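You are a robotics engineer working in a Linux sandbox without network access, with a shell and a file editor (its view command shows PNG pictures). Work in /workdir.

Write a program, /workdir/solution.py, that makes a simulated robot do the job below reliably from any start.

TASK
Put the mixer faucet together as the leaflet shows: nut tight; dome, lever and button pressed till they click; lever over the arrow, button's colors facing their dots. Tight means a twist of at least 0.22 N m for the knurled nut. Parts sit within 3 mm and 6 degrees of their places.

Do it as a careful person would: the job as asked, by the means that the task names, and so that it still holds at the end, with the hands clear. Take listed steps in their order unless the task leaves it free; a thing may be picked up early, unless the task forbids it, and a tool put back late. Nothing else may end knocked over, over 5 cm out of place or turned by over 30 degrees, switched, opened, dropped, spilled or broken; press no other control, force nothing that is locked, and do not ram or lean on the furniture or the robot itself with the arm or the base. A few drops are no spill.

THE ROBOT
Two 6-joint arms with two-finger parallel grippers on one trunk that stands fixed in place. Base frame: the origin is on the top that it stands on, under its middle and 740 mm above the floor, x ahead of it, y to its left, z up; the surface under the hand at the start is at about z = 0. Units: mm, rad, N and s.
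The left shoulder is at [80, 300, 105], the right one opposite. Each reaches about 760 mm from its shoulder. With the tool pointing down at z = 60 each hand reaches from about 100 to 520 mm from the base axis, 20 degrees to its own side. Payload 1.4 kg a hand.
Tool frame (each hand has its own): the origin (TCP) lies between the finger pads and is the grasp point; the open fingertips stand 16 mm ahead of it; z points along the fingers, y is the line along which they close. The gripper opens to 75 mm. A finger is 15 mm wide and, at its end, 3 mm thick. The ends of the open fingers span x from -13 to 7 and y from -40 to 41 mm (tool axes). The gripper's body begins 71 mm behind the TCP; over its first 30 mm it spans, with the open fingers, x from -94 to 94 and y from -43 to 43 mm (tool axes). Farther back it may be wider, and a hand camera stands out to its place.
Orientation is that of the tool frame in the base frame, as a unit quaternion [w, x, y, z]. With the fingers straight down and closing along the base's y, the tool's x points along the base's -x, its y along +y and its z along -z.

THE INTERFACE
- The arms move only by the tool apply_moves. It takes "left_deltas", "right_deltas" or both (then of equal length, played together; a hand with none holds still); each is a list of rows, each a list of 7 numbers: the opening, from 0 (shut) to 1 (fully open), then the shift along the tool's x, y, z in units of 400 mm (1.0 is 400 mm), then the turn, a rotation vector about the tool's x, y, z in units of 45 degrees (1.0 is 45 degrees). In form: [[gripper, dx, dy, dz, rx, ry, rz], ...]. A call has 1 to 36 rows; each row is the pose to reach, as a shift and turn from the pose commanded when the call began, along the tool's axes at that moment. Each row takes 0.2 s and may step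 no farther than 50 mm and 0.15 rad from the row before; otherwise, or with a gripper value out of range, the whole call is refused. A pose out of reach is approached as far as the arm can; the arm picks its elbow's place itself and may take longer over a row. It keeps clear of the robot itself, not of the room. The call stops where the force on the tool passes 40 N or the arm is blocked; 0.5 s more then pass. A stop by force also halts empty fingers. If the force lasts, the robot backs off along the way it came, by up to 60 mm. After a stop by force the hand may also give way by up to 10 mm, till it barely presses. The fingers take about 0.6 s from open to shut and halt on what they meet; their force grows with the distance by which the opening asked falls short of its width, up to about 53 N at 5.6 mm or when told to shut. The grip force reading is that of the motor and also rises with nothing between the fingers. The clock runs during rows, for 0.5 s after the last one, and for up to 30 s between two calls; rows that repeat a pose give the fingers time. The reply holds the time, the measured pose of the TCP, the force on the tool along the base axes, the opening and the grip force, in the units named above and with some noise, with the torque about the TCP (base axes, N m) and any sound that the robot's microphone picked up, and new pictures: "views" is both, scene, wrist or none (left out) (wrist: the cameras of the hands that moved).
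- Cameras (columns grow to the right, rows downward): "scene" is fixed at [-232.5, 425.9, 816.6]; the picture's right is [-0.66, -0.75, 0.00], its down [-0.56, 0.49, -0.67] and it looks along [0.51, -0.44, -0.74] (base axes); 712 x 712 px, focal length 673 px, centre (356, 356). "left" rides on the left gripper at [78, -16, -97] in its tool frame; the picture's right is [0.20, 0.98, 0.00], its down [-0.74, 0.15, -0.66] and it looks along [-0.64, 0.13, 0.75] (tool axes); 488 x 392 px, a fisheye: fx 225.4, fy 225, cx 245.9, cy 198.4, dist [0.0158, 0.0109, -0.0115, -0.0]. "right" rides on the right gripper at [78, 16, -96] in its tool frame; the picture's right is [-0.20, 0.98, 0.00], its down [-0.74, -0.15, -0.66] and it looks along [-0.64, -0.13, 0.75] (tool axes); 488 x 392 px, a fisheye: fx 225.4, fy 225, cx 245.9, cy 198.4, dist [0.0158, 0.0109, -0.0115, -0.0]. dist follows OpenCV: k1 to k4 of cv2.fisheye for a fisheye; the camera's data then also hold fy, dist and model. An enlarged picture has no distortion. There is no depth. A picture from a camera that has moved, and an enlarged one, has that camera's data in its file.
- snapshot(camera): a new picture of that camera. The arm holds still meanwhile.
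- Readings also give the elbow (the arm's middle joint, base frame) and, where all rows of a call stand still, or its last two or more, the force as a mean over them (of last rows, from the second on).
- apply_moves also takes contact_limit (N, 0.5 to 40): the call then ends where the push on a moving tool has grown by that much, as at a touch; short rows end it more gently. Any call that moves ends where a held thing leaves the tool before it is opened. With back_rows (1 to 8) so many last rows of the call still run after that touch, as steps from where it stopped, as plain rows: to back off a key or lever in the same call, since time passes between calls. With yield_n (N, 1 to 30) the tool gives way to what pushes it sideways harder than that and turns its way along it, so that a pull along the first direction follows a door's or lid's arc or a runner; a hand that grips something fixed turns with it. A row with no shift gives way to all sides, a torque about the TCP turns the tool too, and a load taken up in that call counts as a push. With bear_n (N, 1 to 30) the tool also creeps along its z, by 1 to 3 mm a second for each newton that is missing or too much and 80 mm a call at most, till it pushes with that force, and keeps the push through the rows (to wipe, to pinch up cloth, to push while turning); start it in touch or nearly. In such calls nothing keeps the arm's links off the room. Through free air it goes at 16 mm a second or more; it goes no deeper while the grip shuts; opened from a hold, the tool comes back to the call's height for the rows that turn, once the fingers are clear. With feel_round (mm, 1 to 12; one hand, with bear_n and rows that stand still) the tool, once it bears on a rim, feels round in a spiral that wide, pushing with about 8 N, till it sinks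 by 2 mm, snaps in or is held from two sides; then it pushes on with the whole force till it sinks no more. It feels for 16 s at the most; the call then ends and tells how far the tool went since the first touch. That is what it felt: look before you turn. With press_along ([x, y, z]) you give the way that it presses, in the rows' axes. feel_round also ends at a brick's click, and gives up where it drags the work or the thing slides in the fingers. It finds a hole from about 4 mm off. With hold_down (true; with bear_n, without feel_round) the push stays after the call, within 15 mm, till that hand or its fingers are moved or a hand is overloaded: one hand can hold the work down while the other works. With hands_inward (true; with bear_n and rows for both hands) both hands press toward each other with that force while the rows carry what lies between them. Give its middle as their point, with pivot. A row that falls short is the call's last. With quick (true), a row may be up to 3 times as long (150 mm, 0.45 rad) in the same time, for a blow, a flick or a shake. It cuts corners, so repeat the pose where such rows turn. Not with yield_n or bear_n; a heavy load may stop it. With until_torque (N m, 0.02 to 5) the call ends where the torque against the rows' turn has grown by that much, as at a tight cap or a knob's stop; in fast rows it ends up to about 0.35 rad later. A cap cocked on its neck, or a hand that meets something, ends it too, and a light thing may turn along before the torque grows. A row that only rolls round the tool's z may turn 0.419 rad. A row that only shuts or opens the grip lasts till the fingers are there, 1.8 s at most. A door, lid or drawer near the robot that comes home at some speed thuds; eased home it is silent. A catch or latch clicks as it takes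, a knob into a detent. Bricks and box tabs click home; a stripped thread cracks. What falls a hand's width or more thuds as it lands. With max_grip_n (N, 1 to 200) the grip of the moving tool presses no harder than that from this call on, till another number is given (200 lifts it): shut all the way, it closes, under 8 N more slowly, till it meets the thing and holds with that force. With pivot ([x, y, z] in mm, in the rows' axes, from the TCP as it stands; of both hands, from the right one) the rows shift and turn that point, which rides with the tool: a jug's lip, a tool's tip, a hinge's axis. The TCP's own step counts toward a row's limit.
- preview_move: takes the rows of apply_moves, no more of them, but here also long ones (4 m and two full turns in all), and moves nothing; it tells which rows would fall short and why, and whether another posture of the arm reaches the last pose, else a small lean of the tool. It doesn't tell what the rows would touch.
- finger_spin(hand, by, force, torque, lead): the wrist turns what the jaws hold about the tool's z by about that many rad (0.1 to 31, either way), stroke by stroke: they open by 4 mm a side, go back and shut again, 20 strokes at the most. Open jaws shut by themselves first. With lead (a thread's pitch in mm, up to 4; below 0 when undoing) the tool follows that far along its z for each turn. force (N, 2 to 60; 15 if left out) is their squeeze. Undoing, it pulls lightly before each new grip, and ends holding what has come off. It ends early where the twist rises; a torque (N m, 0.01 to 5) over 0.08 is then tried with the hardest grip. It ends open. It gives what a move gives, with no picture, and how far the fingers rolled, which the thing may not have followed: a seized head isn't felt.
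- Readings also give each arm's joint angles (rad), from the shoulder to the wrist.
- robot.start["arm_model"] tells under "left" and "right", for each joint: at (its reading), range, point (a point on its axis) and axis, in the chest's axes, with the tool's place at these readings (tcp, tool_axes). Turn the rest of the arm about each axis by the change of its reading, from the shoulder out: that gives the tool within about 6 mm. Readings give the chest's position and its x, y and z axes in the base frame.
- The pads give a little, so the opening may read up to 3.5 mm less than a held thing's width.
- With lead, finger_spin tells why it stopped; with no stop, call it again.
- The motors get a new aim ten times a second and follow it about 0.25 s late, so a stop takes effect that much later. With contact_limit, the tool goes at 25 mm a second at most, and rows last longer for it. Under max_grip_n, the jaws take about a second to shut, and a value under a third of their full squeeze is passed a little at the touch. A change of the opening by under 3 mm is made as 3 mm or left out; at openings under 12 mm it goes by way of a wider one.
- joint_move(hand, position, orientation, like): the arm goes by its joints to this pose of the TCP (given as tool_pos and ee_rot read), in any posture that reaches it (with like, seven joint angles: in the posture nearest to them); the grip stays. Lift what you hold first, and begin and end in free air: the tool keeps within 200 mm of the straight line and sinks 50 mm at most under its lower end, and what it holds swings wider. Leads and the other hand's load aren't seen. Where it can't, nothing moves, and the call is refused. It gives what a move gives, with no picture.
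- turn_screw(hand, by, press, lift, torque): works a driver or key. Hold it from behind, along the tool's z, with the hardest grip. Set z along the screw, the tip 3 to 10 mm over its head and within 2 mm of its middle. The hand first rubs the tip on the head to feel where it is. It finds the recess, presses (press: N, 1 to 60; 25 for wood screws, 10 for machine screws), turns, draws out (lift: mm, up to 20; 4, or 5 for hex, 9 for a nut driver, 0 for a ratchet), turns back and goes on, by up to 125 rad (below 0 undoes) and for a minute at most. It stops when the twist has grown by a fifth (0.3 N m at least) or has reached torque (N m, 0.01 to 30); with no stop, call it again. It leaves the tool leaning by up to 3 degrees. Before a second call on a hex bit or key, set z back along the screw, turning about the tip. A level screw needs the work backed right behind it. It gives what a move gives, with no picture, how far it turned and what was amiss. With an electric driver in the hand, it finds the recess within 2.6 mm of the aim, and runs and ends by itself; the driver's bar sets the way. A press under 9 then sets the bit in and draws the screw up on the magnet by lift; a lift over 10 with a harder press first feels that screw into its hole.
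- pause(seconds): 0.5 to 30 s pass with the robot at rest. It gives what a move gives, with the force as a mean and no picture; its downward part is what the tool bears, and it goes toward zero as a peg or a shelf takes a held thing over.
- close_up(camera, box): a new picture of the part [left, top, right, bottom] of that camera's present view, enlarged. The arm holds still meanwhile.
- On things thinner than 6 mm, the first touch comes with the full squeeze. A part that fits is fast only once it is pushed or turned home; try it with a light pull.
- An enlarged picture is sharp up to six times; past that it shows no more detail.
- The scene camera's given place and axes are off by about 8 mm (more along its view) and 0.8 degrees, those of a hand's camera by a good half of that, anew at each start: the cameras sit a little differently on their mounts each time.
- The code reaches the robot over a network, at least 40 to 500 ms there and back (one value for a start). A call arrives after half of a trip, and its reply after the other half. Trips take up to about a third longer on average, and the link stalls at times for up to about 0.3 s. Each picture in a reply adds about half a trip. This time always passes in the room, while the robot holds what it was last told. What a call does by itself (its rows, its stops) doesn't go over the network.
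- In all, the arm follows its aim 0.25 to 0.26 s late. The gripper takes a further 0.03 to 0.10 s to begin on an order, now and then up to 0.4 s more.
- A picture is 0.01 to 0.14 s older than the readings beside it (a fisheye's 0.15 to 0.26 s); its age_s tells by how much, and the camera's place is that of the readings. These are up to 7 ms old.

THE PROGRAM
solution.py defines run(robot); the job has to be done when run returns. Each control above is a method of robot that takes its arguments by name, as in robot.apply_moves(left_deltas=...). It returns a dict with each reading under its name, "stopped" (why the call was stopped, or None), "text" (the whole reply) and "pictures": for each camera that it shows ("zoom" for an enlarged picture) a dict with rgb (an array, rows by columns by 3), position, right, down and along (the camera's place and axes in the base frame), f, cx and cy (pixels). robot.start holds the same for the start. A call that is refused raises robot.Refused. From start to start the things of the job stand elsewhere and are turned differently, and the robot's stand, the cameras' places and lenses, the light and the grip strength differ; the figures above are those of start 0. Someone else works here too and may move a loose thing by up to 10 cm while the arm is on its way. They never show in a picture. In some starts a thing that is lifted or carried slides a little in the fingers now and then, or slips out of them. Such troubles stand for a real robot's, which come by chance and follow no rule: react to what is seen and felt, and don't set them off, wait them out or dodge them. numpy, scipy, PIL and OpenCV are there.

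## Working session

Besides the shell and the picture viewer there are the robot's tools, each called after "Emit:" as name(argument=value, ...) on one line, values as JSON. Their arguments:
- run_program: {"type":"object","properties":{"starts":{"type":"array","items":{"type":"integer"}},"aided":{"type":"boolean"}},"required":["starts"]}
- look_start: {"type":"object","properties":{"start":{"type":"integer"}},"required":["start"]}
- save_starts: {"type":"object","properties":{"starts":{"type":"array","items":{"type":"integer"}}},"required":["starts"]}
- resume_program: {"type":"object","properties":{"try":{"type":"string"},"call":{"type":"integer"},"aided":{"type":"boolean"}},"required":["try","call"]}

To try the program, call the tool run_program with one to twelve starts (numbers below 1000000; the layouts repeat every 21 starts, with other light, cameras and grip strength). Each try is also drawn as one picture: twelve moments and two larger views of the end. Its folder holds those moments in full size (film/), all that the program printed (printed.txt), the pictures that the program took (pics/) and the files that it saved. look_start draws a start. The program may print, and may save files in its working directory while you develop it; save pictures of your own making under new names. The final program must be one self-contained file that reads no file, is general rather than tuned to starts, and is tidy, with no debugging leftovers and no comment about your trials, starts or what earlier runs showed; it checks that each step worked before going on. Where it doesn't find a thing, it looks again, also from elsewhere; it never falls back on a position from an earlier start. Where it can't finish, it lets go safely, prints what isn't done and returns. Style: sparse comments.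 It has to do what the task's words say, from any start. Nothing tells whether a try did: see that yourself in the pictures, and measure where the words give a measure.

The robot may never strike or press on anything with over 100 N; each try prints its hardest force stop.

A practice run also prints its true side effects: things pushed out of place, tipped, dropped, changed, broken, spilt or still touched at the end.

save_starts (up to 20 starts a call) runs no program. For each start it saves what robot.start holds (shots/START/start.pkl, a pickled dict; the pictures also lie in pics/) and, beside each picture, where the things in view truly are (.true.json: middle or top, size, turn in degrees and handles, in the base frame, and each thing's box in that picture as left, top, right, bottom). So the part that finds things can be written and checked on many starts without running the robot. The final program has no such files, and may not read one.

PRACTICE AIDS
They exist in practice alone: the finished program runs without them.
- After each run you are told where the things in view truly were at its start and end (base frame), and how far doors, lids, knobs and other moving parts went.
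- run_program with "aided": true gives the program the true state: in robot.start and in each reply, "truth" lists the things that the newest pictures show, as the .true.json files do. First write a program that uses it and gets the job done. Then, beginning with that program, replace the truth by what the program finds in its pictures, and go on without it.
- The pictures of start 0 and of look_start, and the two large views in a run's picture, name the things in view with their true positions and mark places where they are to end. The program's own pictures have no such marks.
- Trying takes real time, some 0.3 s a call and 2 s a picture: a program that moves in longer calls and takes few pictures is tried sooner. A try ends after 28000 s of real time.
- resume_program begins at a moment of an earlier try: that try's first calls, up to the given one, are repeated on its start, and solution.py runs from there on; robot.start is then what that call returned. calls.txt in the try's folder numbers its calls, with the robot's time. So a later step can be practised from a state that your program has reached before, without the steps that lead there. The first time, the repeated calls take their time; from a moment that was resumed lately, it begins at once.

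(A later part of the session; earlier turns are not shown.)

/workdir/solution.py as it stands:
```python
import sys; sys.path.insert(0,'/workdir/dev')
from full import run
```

View /tmp/m.jpg

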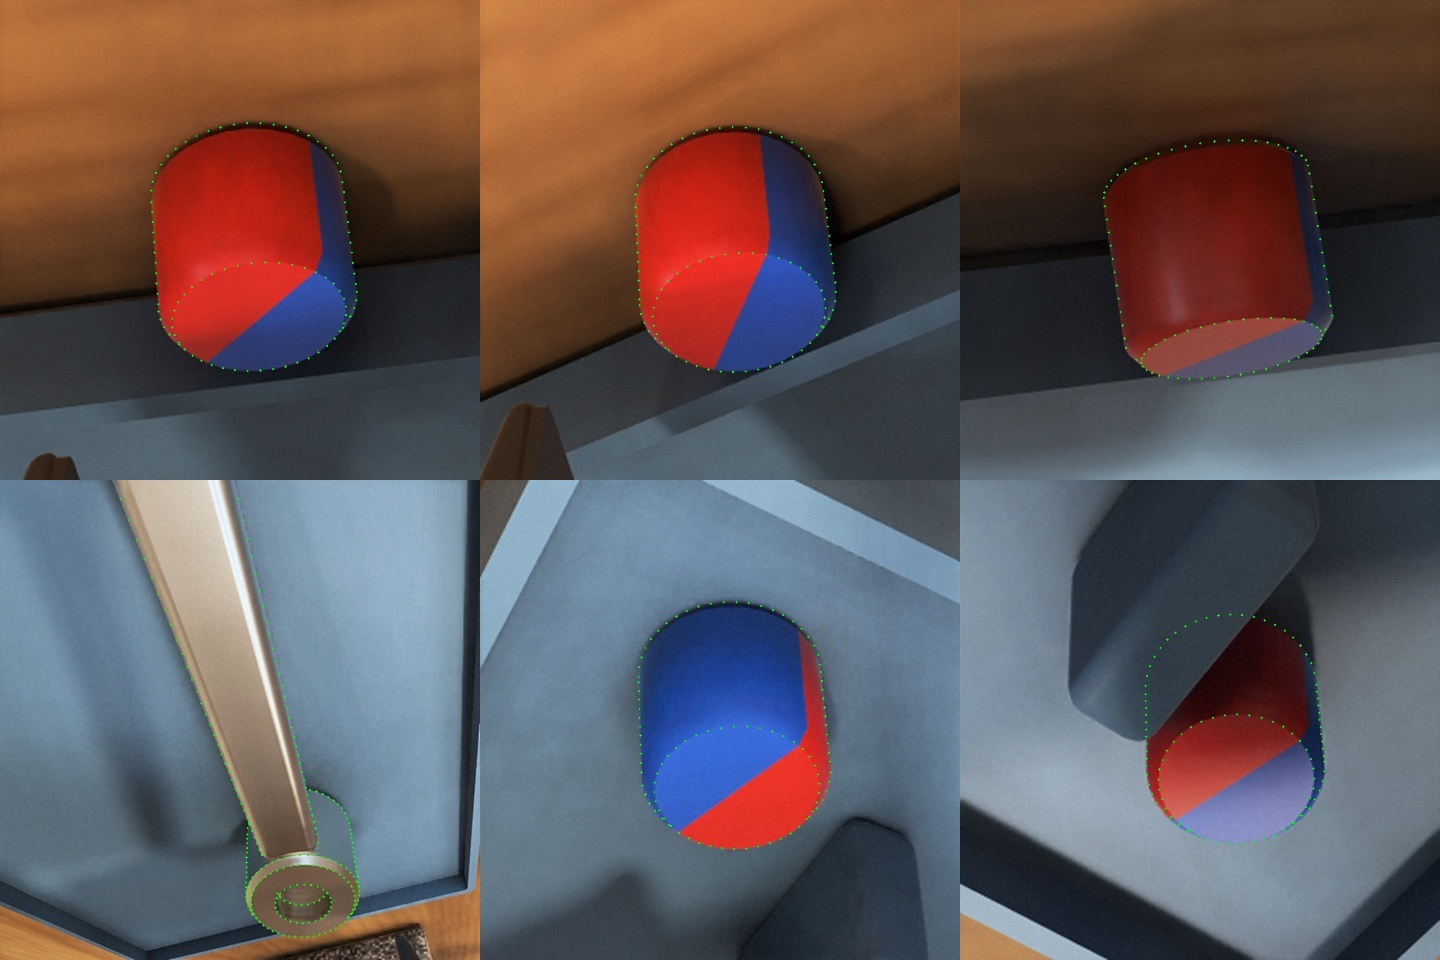

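View /workdir/runs/049_start87/film.png

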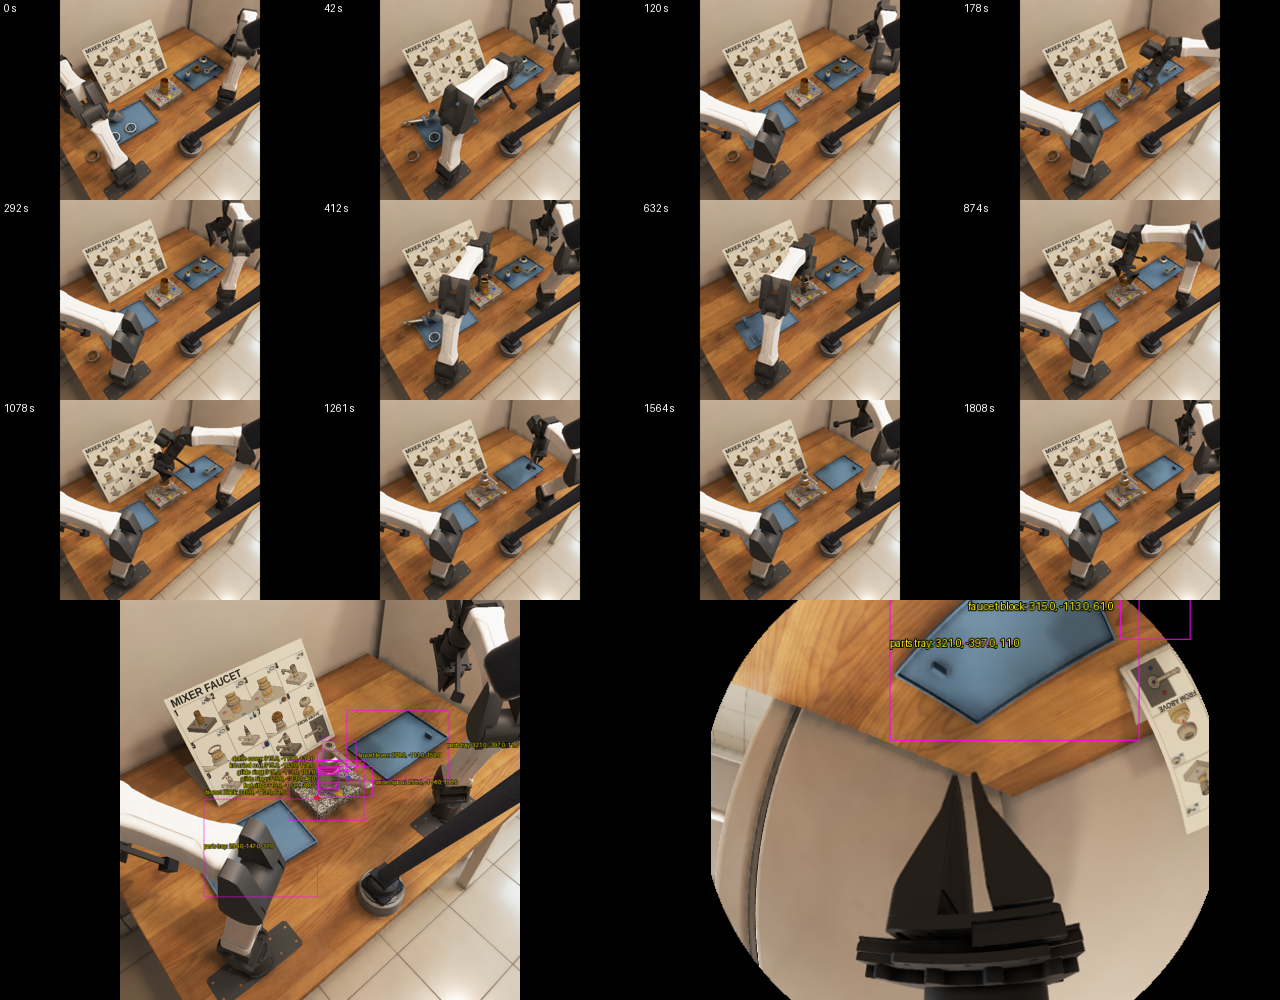

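```bash
cd /workdir; ls; wc -l src/*; ls runs | tail -20; cat dev/build.py
```

```text
brief.sh
dev
log.sh
m.png
m_button.png
m_spout.png
mont.py
pics
runs
shots
solution.py
src
start0
survey.py
tr.sh
  276 src/a_geometry.py
  115 src/b_shapes.py
  345 src/c_vision.py
  273 src/d_arm.py
  279 src/e_cell.py
  583 src/f_job.py
 1871 total
044_start73
044_start74
044_start77
044_start82
045_start66
046_start66
047_start26
047_start31
048_start29
048_start31
048_start35
048_start40
049_start101
049_start103
049_start87
049_start89
049_start90
049_start91
049_start92
049_start98
import glob,sys
s=''.join(open(f).read() for f in sorted(glob.glob('/workdir/src/[a-z]_*.py'))).rstrip()+'\n'
open('/workdir/dev/sol.py','w').write(s)
final=''.join(l for l in s.splitlines(True) if not l.rstrip().endswith('#D'))
open('/workdir/dev/final.py','w').write(final)
mode=(sys.argv+[''])[1]
if mode=='final': open('/workdir/solution.py','w').write(final)
elif mode: open('/workdir/solution.py','w').write(f"import sys; sys.path.insert(0,'/workdir/dev')\nfrom {mode} import run\n")
```

```bash
cd /workdir; cat src/e_cell.py
```

```text
# ---------------------------------------------------------------- planning

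LIFT, MARGIN = 70.0, 22.0
RISES = np.array([0, 12, 35, LIFT])
UNSEEN = 130.0  # how high a thing that is not yet found may stand


def grasps(part):
    """Tool poses in the part's frame, and what speaks against each. A round part gets those of one azimuth only."""
    height, dislike, lean = np.array([(*grip, lean) for grip in part.grips.items() for lean in rad(range(-34, 80, 7))]).T
    poses = fingertips(0, lean, 8 * lean - 6.5 * np.sign(lean), height)
    dislike += ((lean - rad(20)) / rad(25)) ** 2
    if part.fallen and part.waists:
        waist, lean = np.reshape(np.meshgrid(part.waists, rad(range(-180, 180, 8))), (2, -1))
        poses, dislike = shift(0, 0, waist) @ leaning(0, lean) @ shift(0, 0, min(part.width / 4, 6) - 16), 0 * lean
    azimuths = rad(range(0, 360, 10) if part.keyed else [0])
    poses = (shift(part.grip_x, 0, 0) @ turn(0, 0, azimuths)[:, None] @ poses).reshape(-1, 4, 4)
    balls = hand(part.width + 4, 0)
    free = (part.shape.distance(at(poses, balls[:, :3]), balls[:, 3] + 5) - balls[:, 3]).min(1) > 0.5
    return poses[free], np.tile(dislike, len(azimuths))[free]


def spread(edges, places):
    """Least costs of getting to each place and each hold, from given costs at places. Edges: by arm, place and grasp."""
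    for _ in range(4):
        holds = (places[:, None] + edges).min(1, keepdims=True)
        places = np.minimum(places, (holds + edges).min((0, 2)))
    return places[:, None], holds


class Cell:
    """What stands where, and how the arms get round it."""

    def __init__(self, arms):
        self.arms, self.parts, self.trays = arms, kit(), []
        self.block = Thing("block", BLOCK, np.eye(4))
        self.dice = np.random.default_rng(0)

    def other(self, arm):
        return self.arms[arm is self.arms[0]]

    def holders(self):
        return [arm for arm in self.arms if arm.load]

    def things(self, skip=None):
        held = [arm.load for arm in self.arms]
        return [self.block] + self.trays + [p for p in self.parts if p.pose is not None and p not in held and p is not skip]

    def floor(self, points):
        inside = [(abs(at(inv(tray.pose), points) - tray.shape.middle) < tray.shape.half)[..., :2].all(-1) for tray in self.trays]
        return FLOOR * np.any(inside + [np.zeros(points.shape[:-1], bool)], axis=0)

    def distances(self, arm, points, radii, skip=None, parked=True):
        """Least distances of sets of balls to the leaflet's zone, the robot, each thing and the wall."""
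        other = self.other(arm)
        frames = other.frames(other.parking() if parked and not other.load else other.motors)
        solids = [(LEAFLET_ZONE, np.eye(4)), (MAST, arm.stand), (PLINTH, shift(*arm.base)), (PLINTH, shift(*other.base)),
                  (UPPER_ARM, frames[1]), (FOREARM, frames[2]), (HAND, frames[-1])]
        solids += [(thing.shape, thing.pose) for thing in self.things(skip)]
        return np.stack([shape.gap(T, points, radii) for shape, T in solids] + [(points[..., 1] - radii - WALL).min(-1)], -1)

    def gaps(self, arm, motors, opening, skip=None, parked=True):
        """As distances, for the arm and its load; then to its own upper arm and to the table. The fingers close on skip."""
        frames, balls = arm.frames(motors), hand(opening, arm.side)
        if skip:
            closed = hand(skip.width, arm.side)
            balls = np.r_[balls, closed[closed[:, 2] > -40]]
        if arm.load and arm.load is not skip:
            balls = np.r_[balls, np.pad(at(arm.hold, arm.load.shape.skin), ((0, 0), (0, 1)))]
        points, radii = at(frames[-1], balls[:, :3]), balls[:, 3]
        links_ = np.concatenate([at(frames[2], np.linspace([0, 0, 30], [245, 0, 60], 5)), frames[4][..., None, :3, 3]], -2)
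        rest = self.distances(arm, np.concatenate([points, links_], -2), np.r_[radii, [42] * 6], skip, parked)
        ground = FLOOR if all(part.pose is not None for part in self.parts) else UNSEEN
        height = points[..., 2] - radii - ground + np.interp(balls[:, 2], [-30, 16], [0, 12])
        return np.concatenate([rest, vector(UPPER_ARM.gap(frames[1], points, radii), height.min(-1))], -1)

    def strain(self, arm, part, poses, grips, rises):
        """What the floor and the arm's reach have against grasps on the part in these poses; inf if they rule one out."""
        tools = poses @ grips
        floor = np.minimum(at(poses, part.shape.skin)[..., 2].min(-1), FLOOR + 1)
        corners = [(x, side * part.width / 2, z) for x, z in ((-6, 16), (6, 16), (-96, -58), (100, -88)) for side in (1, -1)]
        ok = at(tools, corners)[..., 2].min(-1) > floor - 1
        slack = np.zeros(ok.shape)
        if ok.any():
            slack[ok] = room(arm.motors_for(raised(tools[ok][:, None], rises[[0, -1]]))).min(-1)
        return np.where(slack > 0.06, 1.5 * np.exp((0.06 - slack) / 0.1) + 4 * tools[..., 2, 1] ** 2, np.inf)

    def risk(self, arm, part, poses, grips, rises):
        """What the things around have against each pair of a pose and a grasp, with the hand coming from above."""
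        motors = np.nan_to_num(arm.motors_for(raised((poses @ grips)[:, None], rises)))
        balls = hand(part.opening, arm.side)
        way_down = raised((poses @ grips)[:, None], np.array([0, 6, 12, 19, 27, 36, 50, LIFT]))
        own = part.shape.gap(poses[:, None], at(way_down, balls[:, :3]), balls[:, 3])
        gaps = np.c_[self.gaps(arm, motors, part.opening, part).min(1), own.min(1)]
        risk = 6 * np.exp(-np.maximum(gaps[:, 1:], 0) / 2.2).sum(1) + np.maximum(10 - gaps[:, 0], 0) / 12
        return np.where(gaps[:, 1:].min(1) > 0.5, risk, np.inf)

    def effort(self, arm, part, poses, grips):
        """Strain and risk together, by pose and grasp."""
        cost = self.strain(arm, part, poses[:, None], grips, RISES)
        pairs = np.argwhere(np.isfinite(cost))
        for first in range(0, len(pairs), 400):
            p, g = pairs[first:first + 400].T
            cost[p, g] += self.risk(arm, part, poses[p], grips[g], RISES)
        return cost

    def choose(self, part, poses, grips, dislike):
        """The arm and grasp that suit the part in all these poses, or None."""
        costs = [self.effort(arm, part, poses, grips).max(0) + dislike + norm(arm.base - part.pose[:3, 3]) / 200
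                 + self.dice.uniform(0, 0.2, len(grips)) for arm in self.arms]
        index, grip = np.unravel_index(np.argmin(costs), np.shape(costs))
        return (self.arms[index], grips[grip]) if np.isfinite(costs).any() else None

    def free_spots(self, part, attitude):
        """Poses in which the part could be set down."""
        grid = np.stack(np.meshgrid(np.arange(-170, 70, 15), np.arange(-420, 421, 15), [0]), -1).reshape(-1, 3)
        grid = grid[self.distances(self.arms[0], grid[:, None] + 9 * UP, np.array([40]), part).min(-1) > 5]
        wishes = np.array([part.pose[:3, 3], [-125, 0, 0], [-40, 140, 0], [-40, -140, 0]])
        spots = grid[np.unique(norm(grid[:, None] - wishes, axis=-1).argmin(0))]
        yaws = rad(range(0, 360, 20) if part.keyed or tilt(attitude) > 0.1 else [0])
        poses = part.resting(*spots.T[:2, :, None], yaws, self.floor(spots)[:, None], attitude).reshape(-1, 4, 4)
        poses = poses[self.distances(self.arms[0], at(poses, part.shape.skin), np.zeros(1), part).min(-1) > 12]
        return poses[np.ptp(self.floor(at(poses, part.shape.skin)), axis=1) == 0]

    def way_out(self, ring):
        """For a ring that is hemmed in so that fingers fit on no two sides: its poses on a way into the open. Else None."""
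        angles = rad(np.arange(0, 360, 10))
        ways, skin = vector(np.cos(angles), np.sin(angles), 0), ring.points()
        sides = ring.middle() * [1, 1, 0] + (ring.width / 2 + 8) * ways + (skin[:, 2].min() + 6) * UP
        gaps = self.distances(self.arms[0], sides[:, None], np.zeros(1), ring)[:, 1:].min(1)
        if gaps.reshape(2, -1).min(0).max() > 7:
            return None
        paths = shift(*(ways[:, None] * np.linspace(0, 40, 6)[:, None]).T).swapaxes(0, 1) @ ring.pose
        gaps = self.distances(self.arms[0], at(paths, ring.shape.skin), np.zeros(1), ring)[..., 1:].min(-1)
        gains = gaps[:, 1:].min(1) + gaps[:, -1] - 2 * gaps[:, 0]
        return paths[gains.argmax()] if gains.max() > 5 else None

    def ways_up(self, part):
        """Poses that take a fallen part toward standing, and what speaks against each. It tips the rest of the way when let go."""
        sides = [rest for rest in part.rests if abs(rest[2, 2]) < 0.3 and tilt(part.pose) > INVERTED]
        poses, penalties = [], []
        for rest, tip in itertools.product(sides or part.rests[:1], (0, 12, 24)):
            axis = unit(np.cross(part.pose[2, :3], rest[2, :3]) + [1e-6, 0, 0])
            poses.append(self.free_spots(part, rest @ turn(*rad(tip) * axis)))
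            penalties += [tip / 8] * len(poses[-1])
        return np.concatenate(poses), np.array(penalties)

    def meeting(self, giver):
        """Joint angles at which an arm holds its round load out to the other, and the other's grasp, crosswise to its own."""
        part, taker, own = giver.load, self.other(giver), inv(giver.hold)
        x, y, z, azimuth, lean, side = self.dice.uniform([-100, -150, 200, -1.5, 0.4, -1], [100, 150, 360, 1.5, 1.6, 1], (20000, 6)).T
        grips = fingertips(np.arctan2(own[1, 1], own[0, 1]) + np.pi * (side > 0), rad(15), -4.4, min(part.grips))
        tools = shift(x, y, z) @ leaning(taker.azimuth([0, 0]) + azimuth, lean)
        gives = giver.motors_for((tools @ inv(grips) @ own)[:, None] @ shift(0, 0, [0, -50]))
        takes = taker.motors_for(raised(tools[:, None], RISES[[0, -1]]))
        slack = np.minimum(room(gives), room(takes)).min(1)
        for i in np.argsort(-slack)[:min(np.count_nonzero(slack > 0.1), 300)]:
            if all(np.delete(self.gaps(arm, q[i], 75), [4, 5, 6], 1).min() > MARGIN for arm, q in ((giver, gives), (taker, takes))):
                return gives[i, 0], grips[i]
        raise Trouble("the hands cannot meet")

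    def plan(self, part, targets, penalties, above):
        """Gives the arm and grasp that move the part, and its next pose: one of the targets, or a stop on the way; or nothing."""
        plans = []
        for roundabout, (rank, spare) in itertools.product((False, True), enumerate(SPARES)):
            part.opening = part.width + spare
            stops = self.free_spots(part, pose(part.pose[:3, :3], 0) if part.fallen else part.rests[0]) if roundabout else targets[:0]
            cost, *plan = self.cheapest(part, targets, penalties, above, stops)
            plans.append((cost + 2.5 * rank, part.opening, plan))
            cost, part.opening, plan = min(plans, key=lambda p: p[0])
            self.cost = cost  #D
            if cost < 8:
                break
        return plan

    def cheapest(self, part, targets, penalties, above, stops):
        """Searches the graph of places and holds. The risk of a link is worked out only once it lies on a promising way."""
        grips, dislike = grasps(part)
        holders = self.holders()
        if holders:
            grips, dislike = np.r_[[inv(holders[0].hold)], grips], np.r_[0, dislike]
        places = np.r_[[part.pose], targets, stops][:, None] @ turn(0, 0, rad([0] if part.keyed else range(0, 360, 10)))
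        rises = np.array([RISES] + [[0, 15, above / 2, above]] * len(targets) + [RISES] * len(stops))
        start, end = np.full((2, len(places)), np.inf)
        start[0], end[1:len(targets) + 1] = 0, penalties
        # Links are indexed by arm, place, the round part's turn about its axis, and grasp.
        cost = np.array([[self.strain(arm, part, poses[:, None], grips, heights) for poses, heights in zip(places, rises)] for arm in self.arms])
        cost += (dislike + 1) / 2 + self.dice.uniform(0, 0.02, cost.shape)
        for T in part.failed_grasps:
            cost += 5 * np.exp(-(((places[:, :, None] @ grips - T) / [0.42, 0.42, 0.42, 150]) ** 2).sum((-1, -2)))
        known, refusals = np.isinf(cost), 0
        if holders:
            cost[:, 0], known[:, 0] = np.inf, True
            cost[self.arms.index(holders[0]), 0, 0, 0] = 0.1
        while True:
            (to_place, to_hold), (from_place, from_hold) = (spread(cost.min(2), ends) for ends in (start, end))
            if np.isinf(from_place[0, 0]):
                return (np.inf,)
            through = cost + np.minimum(to_place + from_hold, to_hold + from_place)[:, :, None]
            through[:, 0] -= 2
            links_ = np.argwhere(~known & (through < from_place[0, 0] + 1))
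            links_ = links_[np.argsort(through[tuple(links_.T)])[:400]]
            if len(links_) and through[tuple(links_[0])] < from_place[0, 0] + 1e-6:
                for a, arm in enumerate(self.arms):
                    _, p, t, g = links_[links_[:, 0] == a].T
                    if len(p):
                        cost[a, p, t, g] += self.risk(arm, part, places[p, t], grips[g], rises[p])
                known[tuple(links_.T)] = True
                continue
            way, p = [], 0
            while from_place[p, 0] < end[p] and len(way) < 8:
                a, t, g = np.unravel_index((cost[:, p] + from_hold).argmin(), cost[:, p].shape)
                way.append((a, p, t, g))
                p, t = np.unravel_index((cost[a, :, :, g] + from_place).argmin(), cost[a, :, :, g].shape)
                way.append((a, p, t, g))
            refused = [(a, p, t, g) for a, p, t, g in way[len(holders):]
                       if refusals < 60 and not self.arms[a].allows(places[p, t] @ grips[g])]
            if not refused:
                (a, _, spin, g), (_, p, t, _) = way[:2]
                relabel = inv(part.pose) @ places[0, spin]
                return from_place[0, 0], self.arms[a], relabel @ grips[g], places[p, t] @ inv(relabel)
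            cost[refused[0]], refusals = np.inf, refusals + 1

    def viewpoint(self, arm, point, distance, elevation, radius, skip=None):
        """What speaks against the best place for looking at a point, and its joint angles."""
        azimuth, lean, roll, up, across, far = self.dice.uniform([-2.6, -0.6, -0.5, 0.42, -0.3, 0.95], [2.6, 1.2, 0.5, 0.62, 0.3, 1.4], (2500, 6)).T
        cameras = leaning(arm.azimuth(point) + azimuth, lean) @ turn(roll, 0, 0) @ arm.mount
        ways = (cameras[:, :3, :3] @ unit(vector(across, -up, 1))[..., None])[..., 0]
        cameras[:, :3, 3] = point - ways * (distance * far)[:, None]
        motors = arm.motors_for(cameras @ inv(arm.mount))
        cost = 4 * abs(np.arcsin(-ways[:, 2]) - elevation) + 4 * (far - 1) + 0.25 * norm(motors - arm.motors, axis=1) + abs(across)
        best = np.argsort(np.where(room(motors) > 0.1, cost, np.inf))[:250]
        best = best[room(motors[best]) > 0.1]
        if not len(best):
            return np.inf, None
        along = np.linspace(0.1, 0.8, 15)
        rays = cameras[best, None, :3, 3] + ways[best, None] * (distance * far[best, None] * along)[..., None]
        sight = np.minimum(self.distances(arm, rays, radius * along, skip)[:, 1:].min(1),
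                           UPPER_ARM.gap(arm.frames(motors[best])[1], rays, radius * along))
        cost = cost[best] + np.maximum(-sight, 0) / radius * 4 + np.where(self.gaps(arm, motors[best], arm.opening).min(1) > MARGIN, 0, np.inf)
        return cost.min(), motors[best[cost.argmin()]]

    def route(self, arm, goal):
        """Joint angles to pass on the way to the goal."""
        if room(goal) < 0:
            raise Trouble(f"out of the {arm.name} arm's reach")
        opening = max(arm.opening, arm.width)
        ends = np.array([arm.motors, goal])
        end_gaps, end_tools = self.gaps(arm, ends, opening, parked=False), arm.tool_at(ends)
        lifts = np.clip(arm.motors_for(raised(end_tools[:, None], np.array([30, 75]))), LOW + 0.05, HIGH - 0.05)

        def clear(a, b):
            motors = np.linspace(a, b, int(norm((b - a) * [40, 40, 30, 20, 20, 10])) + 3)
            away = norm(arm.tool_at(motors)[:, None, :3, 3] - end_tools[:, :3, 3], axis=-1)
            need = np.minimum((end_gaps - 3 + 0.1 * away[..., None]).min(1), margin)
            return (self.gaps(arm, motors, opening, parked=False) >= need).all()

        for margin, tries in ((MARGIN, 80), (MARGIN / 2, 160), (4, 600)):
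            starts, goals = ([end] + [q for q in high if room(q) > 0 and clear(end, q)] for end, high in zip(ends, lifts))
            for a, b in itertools.product(starts, goals):
                if clear(a, b):
                    return [a, b, goal]
            share, spread = self.dice.uniform(-0.15, 1.15, (2, 600, 1)).clip(0, 1)
            vias = a + share * (b - a) + spread * (self.dice.normal(size=(600, 6)) * 0.4 + [0, -0.4, -0.1, 0, 0, 0])
            vias = vias[room(vias) > 0.1]
            vias = vias[self.gaps(arm, vias, opening, parked=False).min(1) > margin + 5]
            early, late = [], []
            for via in vias[np.argsort(norm((vias[:, None] - ends) * [2, 2, 2, 1, 1, 0.5], axis=-1).sum(1))][:tries]:
                leaves, arrives = clear(a, via), clear(via, b)
                if leaves and arrives:
                    return [a, via, b, goal]
                early += [via] * int(leaves)
                late += [via] * int(arrives)
            for first, second in itertools.product(early[:8], late[:8]):
                if clear(first, second):
                    return [a, first, second, b, goal]
        raise Trouble(f"the {arm.name} arm finds no way")
```

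```bash
cd /workdir; sed -n 1,300p src/f_job.py
```

```text
# ---------------------------------------------------------------- the job

TILES = [(30, -400), (-140, -400), (-140, -210), (30, -210), (-140, 0), (30, 210), (-140, 210), (-140, 400), (30, 400)]
TWIST, PITCH = 0.35, 2.0


class Job:
    def __init__(self, robot):
        self.robot, self.sounds = robot, []
        self.arms = [Arm(robot, name, self.sounds) for name in ("left", "right")]
        self.cell = Cell(self.arms)
        self.parts, self.block = self.cell.parts, self.cell.block
        self.granite, self.views, self.done = None, [], []

    # ---- getting about

    def travel(self, arm, goal):
        """Moves an arm to joint angles, with the other one out of the way."""
        other = self.cell.other(arm)
        if not other.load and abs(other.motors - other.parking()).max() > 0.1:
            self.move(other, other.parking())
        self.move(arm, goal)

    def move(self, arm, goal):
        aims, last = [arm.aim], arm.motors
        for stop in self.cell.route(arm, goal):
            if abs(stop - last).max() > 1e-6:
                aims, last = aims + arm.swing(aims[-1], stop) + [stop], stop
        arm.go(aims[1:] + [goal])

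    def turn_to(self, point, radius, distance, elevation, arms=None, skip=None):
        """Brings the camera that is best placed to bear on a point, and gives its arm."""
        options = [(*self.cell.viewpoint(arm, point, distance, elevation, radius, skip), arm) for arm in arms or self.arms]
        cost, motors, arm = min(options, key=lambda option: option[0])
        if not np.isfinite(cost):
            raise NoView("no camera gets a view")
        self.travel(arm, motors)
        return arm

    def look_at(self, point, radius, *where):
        return self.turn_to(point, radius, *where).look(point + radius * np.r_[np.eye(3), -np.eye(3)])

    # ---- finding things

    def find_block(self):
        """Lays the world frame on the block. Till it is found, the arms keep well away from the table's far sides."""
        stand = shift(-260, -90, 0)
        for arm in self.arms:
            arm.stand = stand
        picture = self.robot.start["pictures"]["scene"]
        views = itertools.chain([View(picture, stand @ camera_pose(picture))],
                                (self.look_at(vector(20, y, 0), 160, 360, rad(60), self.arms[:1]) for y in (-120, 0, -240, -60, -180)))
        for view in views:
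            T = spot_block(view)
            if T is not None:
                for arm in self.arms:
                    arm.stand = inv(level(T)) @ stand
                return
        raise Trouble("the faucet block is not found")

    def calibrate(self):
        shots = []
        for arm in self.arms:
            for motors in self.postures(arm):
                self.travel(arm, motors)
                view = arm.look(SLAB_CORNERS, 20)
                T = spot_block(view)
                if T is not None:
                    shots.append((arm, view, fit([view], BLOCK, T, [0.3] * 3 + [40] * 3, (6, 4, 3, 2, 1.5, 1, 1))[0]))
        self.granite = Granite([view for _, view, _ in shots], [T for *_, T in shots])
        shots = [(arm, view, self.granite.track(view, T)) for arm, view, T in shots]
        for arm in self.arms:
            own = [(view, T) for owner, view, T in shots if owner is arm and T is not None]
            if len(own) < 6:
                raise Trouble(f"the {arm.name} camera does not see the block well enough")
            print(f"{arm.name} arm calibrated to {arm.calibrate(*zip(*own)):.1f} mm")

    def postures(self, arm):
        """Unlike postures in which the camera sees the block."""
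        x, y, z, azimuth, lean, roll = self.cell.dice.uniform([-170, -80, 170, -1.9, -0.6, -0.5], [30, 240, 280, 1.9, 0.8, 0.5], (8000, 6)).T
        tools = shift(x, arm.side * y, z) @ leaning(arm.azimuth([0, 0]) + azimuth, lean) @ turn(roll, 0, 0)
        motors, eyes = arm.motors_for(tools), at(tools, arm.mount[:3, 3])
        uv = arm.fisheye(at(inv(tools @ arm.mount), MARKS))
        motors = motors[(room(motors) > 0.08) & ((uv > [90, 35]) & (uv < [400, 150])).all((1, 2))
                        & (eyes[:, 2] > 0.6 * norm(eyes, axis=1)) & (eyes[:, 0] < -20)]
        gaps = self.cell.gaps(arm, motors, arm.opening)
        motors = motors[np.delete(gaps, [4, 5, 6], 1).min(1) > MARGIN]
        chosen = [motors[norm(motors - motors.mean(0), axis=1).argmin()]]
        while len(chosen) < 11:
            chosen.append(motors[norm((motors[:, None] - chosen) * [2, 2, 2, 2, 1.5, 1], axis=-1).min(1).argmax()])
        return chosen[:1] + sorted(chosen[1:], key=lambda q: q[5])

    def overview(self, x, y):
        view = self.look_at(vector(x, y, 10), 160, 330, rad(62))
        view.blank(at(self.block.pose, BLOCK.skin[BLOCK.skin[:, 2] < SLAB + 1]))
        return view

    def survey(self):
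        self.views = []
        for x, y in TILES:
            with contextlib.suppress(NoView):
                self.views.append(self.overview(x, y))
        self.cell.trays = spot_trays(self.views)
        note_trays(self)  #D

    def sightings(self, part, views):
        known = [thing for thing in self.cell.things() if thing not in self.cell.trays]
        found = [sighting for view in views for sighting in sightings(view, part, known, self.cell.dice)]
        return sorted(found, key=lambda sighting: -sighting[0])

    def find(self, part):
        """Looks closely wherever the wide views hint at the part; takes new ones if that fails."""
        part.lose()
        for attempt in range(4):
            if attempt or not self.views:
                self.survey()
            elif part.last_seen is not None:
                self.views = [self.overview(*at(part.last_seen, part.shape.middle)[:2])]
            tried = []
            for _, poses in self.sightings(part, self.views):
                point = at(poses[0], part.shape.middle)
                if len(tried) < 4 and all(norm(point - other) > 30 for other in tried):
                    tried.append(point)
                    with contextlib.suppress(NoView):
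                        if self.identify(part, point):
                            return
            if part.last_seen is not None and self.inspect(part, 0.62 - 0.05 * attempt):
                return
        raise Missing(f"the {part.name} is not found")

    def identify(self, part, point):
        view = self.look_at(point, norm(part.shape.half) + 25, 260, rad(65 if part.shape is CARTRIDGE else 50))
        found, best = self.sightings(part, [view])[:4], 0
        doubt, twin = [0.08, 0.08, 0.1, 2.5, 2.5, 4], {FOOT: GLIDE, GLIDE: FOOT}.get(part.shape)
        for rating, poses in found:
            if best and rating < found[0][0] - 0.12:
                break
            poses, (nearer, *jolt) = self.cell.dice.choice(poses, 3000), self.cell.dice.normal(size=(7, 3000))
            propped = poses @ about(part.shape.middle, twist(np.repeat([0.25, 3], 3)[:, None] * jolt))
            propped[:, :3, 3] += np.outer(np.maximum(18 * nearer, 0), unit(view.eye - point))
            T, score = self.weigh(part, [view], poses, doubt, propped)
            if twin and refine([view], twin, raised(T, np.array([-8, 0, 8])), doubt)[1] > score:
                continue
            score = (score + view.rate(part.shape, T[None], 1.2)[0]) / 2
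            note("find", part, view, T, score)  #D
            merit = score - 0.05 * (tilt(T) > FALLEN)
            if score > part.clear and merit > best:
                best = merit
                part.pose = lug_turn(view, T) if part.shape is CARTRIDGE else button_end(view, T) if part.shape is BUTTON else T
        return best > 0

    def sharpen(self, part, views, guesses, doubt):
        """The part's pose near the guesses, and how well the views bear it out."""
        first = np.reshape(guesses, (-1, 4, 4))[0]
        screens = [thing for thing in self.cell.things(part) if norm(thing.middle() - first[:3, 3]) < 200]
        T, score = refine(views, part.shape, guesses, doubt, screens=screens)
        if part.shape is BUTTON and tilt(T) < FALLEN and not part.fallen:
            return button_turn(views, T), score
        return T if part.keyed and part.shape is not BUTTON else T @ turn(0, 0, -heading(inv(first) @ T)), score

    def weigh(self, part, views, expected, doubt, *unexpected):
        """As sharpen; a pose from one of the unexpected sets is taken only if it fits clearly better."""
        T, score = self.sharpen(part, views, expected, doubt)
        rivals = [self.sharpen(part, views, poses, [0.06, 0.06, 0.09, 1.5, 1.5, 1.5]) for poses in unexpected]
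        other, better = max(rivals, key=lambda result: result[1], default=(T, score))
        if rivals: print("   weigh", round(score, 2), [round(s, 2) for _, s in rivals], (inv(T) @ other)[:3, 3], np.degrees(rotvec(inv(T) @ other)))  #D
        return (other, better) if better > score + 0.06 else (T, score)

    def sight_block(self, arm):
        """The block's pose as the arm now sees it. Follows the block if it has been moved."""
        view = arm.look(at(self.block.pose, SLAB_CORNERS), 10)
        T = self.granite.track(view, self.block.pose)
        if T is None:
            T = spot_block(view)
            T = None if T is None else self.granite.track(view, T)
        if T is None:
            return self.block.pose
        change = level(T) @ inv(self.block.pose)
        if norm(at(change, at(self.block.pose, SLAB_CORNERS)) - at(self.block.pose, SLAB_CORNERS), axis=1).max() > 6:
            for thing in [self.block] + self.done:
                thing.pose = change @ thing.pose
            raise Trouble("the block has moved")
        return T

    def inspect(self, part, least=0.47):
        """Measures where a part sits on the faucet, from more sides if it is not plainly in its seat; False if it is not there."""
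        dice, views, results = self.cell.dice, [], []
        last = part.last_seen if part.pose is None else part.pose
        seat = at_height(self.block.pose, part.seat) @ turn(0, 0, heading(inv(self.block.pose) @ last))
        highest = np.clip(last[2, 3], part.seat + 6, part.entry) + 6 - part.seat
        lift = dice.uniform(0, highest, 3000)
        x, y, roll, pitch, yaw = dice.normal(size=(5, 3000))
        home = raised(seat, lift / highest * (1 + (part.drop + 2) * part.loose)) @ turn(0, 0, 0.1 * yaw)
        high = raised(seat, lift) @ turn(*[roll, pitch] * (0.015 + lift / 150), 0.1 * yaw)
        cocked = shift(2 * x, 2 * y, lift) @ seat @ about(part.shape.middle * UP, turn(0.35 * roll, 0.35 * pitch, 0.3 * yaw))
        size = norm(part.shape.half)
        for elevation in rad([50, 60, 40] if part.shape is BUTTON else [32, 42, 25]):
            arm = self.turn_to(at(seat, part.shape.middle), size, 170 + size, elevation, skip=part)
            T = self.sight_block(arm)
            views.append(arm.look(np.r_[at(seat, part.shape.skin), at(raised(seat, highest), part.shape.skin)], 12))
            views[-1].camera = self.block.pose @ inv(T) @ views[-1].camera
            T, score = self.weigh(part, views, home, [0.025, 0.025, 0.05, 0.6, 0.6, 1.5], high, cocked)
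            note("seat", part, views[-1], T, score)  #D
            if score > least and T[2, 3] > part.seat - 2:
                results.append(T)
                if score > 0.57 and self.seated(part, T):
                    break
        if results:
            part.pose = results[-1]
        return bool(results)

    def on_faucet(self, T):
        return norm((T - self.block.pose)[:2, 3]) < 12 and T[2, 3] > SLAB - 5

    def seated(self, part, T):
        return self.on_faucet(T) and T[2, 3] < part.seat + 2 + (part.drop + 2) * part.loose and tilt(T) < rad(5 + 3 * part.loose)

    def askew(self, part):
        return heading(inv(self.block.pose) @ part.pose)

    # ---- handling

    def targets(self, part):
        """The poses that a part should get to next, what speaks against each, and the height from which it comes."""
        if part.fallen:
            return *self.cell.ways_up(part), LIFT
        yaws = rad(range(-90, 91, 15) if part.shape is SPOUT else [0])
        lowest = part.seat + part.drop
        return at_height(self.block.pose, lowest) @ turn(0, 0, yaws), (yaws != 0) + abs(yaws) / 2, self.top() + 20 - lowest

    def top(self):
        return max(thing.points()[:, 2].max() for thing in [self.block] + self.done if thing.shape is not SPOUT)

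    def take(self, arm, part, grasp):
        """Closes the fingers on a part, looking at it again and again on the way down."""
        arm.opening = part.opening
        part.failed_grasps.append(part.pose @ grasp)
        self.travel(arm, arm.motors_for(raised(part.pose @ grasp, LIFT)))
        for heights in ((35,), (20, 12), ()):
            view = arm.look(part.core(part.pose), 12)
            T, score = self.sharpen(part, [view], part.pose, [0.03, 0.03, 0.1, 4, 4, 2])
            note("pre", part, view, T, score)  #D
            if score < 0.5:
                part.lose()
                raise Trouble(f"the {part.name} is no longer there")
            part.pose = T
            for height in heights:
                arm.creep(raised(T @ grasp, height))
        arm.descend(T @ grasp, [0, 0, 12], 1.0)
        arm.grip(0, max_grip_n=200)
        print("  grasp miss", at(arm.tool, [0, 0, 12]) - at(T @ grasp, [0, 0, 12]), "width", arm.width, arm.force)  #D
        if not -4 < arm.width - part.width < 1.8:
            part.lose()
            raise Trouble(f"the fingers missed the {part.name}")
        part.failed_grasps.pop()
        arm.load, arm.hold = part, inv(arm.tool) @ T

    def release(self, arm):
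        part = arm.unload()
        arm.grip(part.opening - 2)
        self.withdraw(arm)

    def withdraw(self, arm):
        """Lifts a hand, with its load or with open fingers, clear of what lies under it."""
        if not arm.load and arm.opening == 0:
            arm.grip(arm.width + 8)
        low = (arm.carried if arm.load else arm.tool @ shift(0, 0, 16))[:3, 3]
        near = norm((low - self.block.pose[:3, 3])[:2]) < 60
        height = (self.top() + 25 if near else LIFT + 15) - low[2]
        if height > 5:
            arm.rise(height)

    def check_hold(self, arm):
        """Measures how the part lies in the fingers, and gives how far it has moved there."""
        part, guess = arm.load, arm.carried
        view = arm.look(part.core(guess), 16)
        x, z, pitch, yaw = (self.cell.dice.normal(size=(2500, 4)) * [6, 6, 0.15, 0.25 * part.keyed]).T
        slips = arm.tool @ shift(x, 0, z) @ about([0, 0, 10], turn(0, pitch, 0)) @ arm.hold @ turn(0, 0, yaw)
        T, score = self.weigh(part, [view], guess, [0.04] * 3 + [1.2] * 3, slips)
        note("hand", part, view, T, score)  #D
        print("   moved in hand", (inv(guess) @ T)[:3, 3], np.degrees(rotvec(inv(guess) @ T)))  #D
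        arm.hold = inv(arm.tool) @ T
        return norm(at(T, part.shape.skin) - at(guess, part.shape.skin), axis=1).max()

    def move_part(self, part):
        """Takes a part to the faucet, or to a stop on the way."""
        targets, penalties, above = self.targets(part)
        plan = self.cell.plan(part, targets, penalties, above)
        if not plan:
            for arm in self.cell.holders():
                self.put_aside(arm)
            part.lose()
            raise Trouble(f"no hand can move the {part.name}")
        arm, grasp, goal = plan
        print(part.name, arm.name, round(self.cell.cost, 1), "spare", part.opening - part.width, "h", at(grasp, [0, 0, 16])[2].round(), pp(goal), "lean", np.degrees(np.arcsin(-grasp[2, 0])).round())  #D
        if not arm.load:
            self.take(arm, part, grasp)
            self.withdraw(arm)
        part.failed_grasps.append(goal @ inv(arm.hold))
        self.travel(arm, arm.motors_for(raised(goal, above if self.on_faucet(goal) else LIFT) @ inv(arm.hold)))
```

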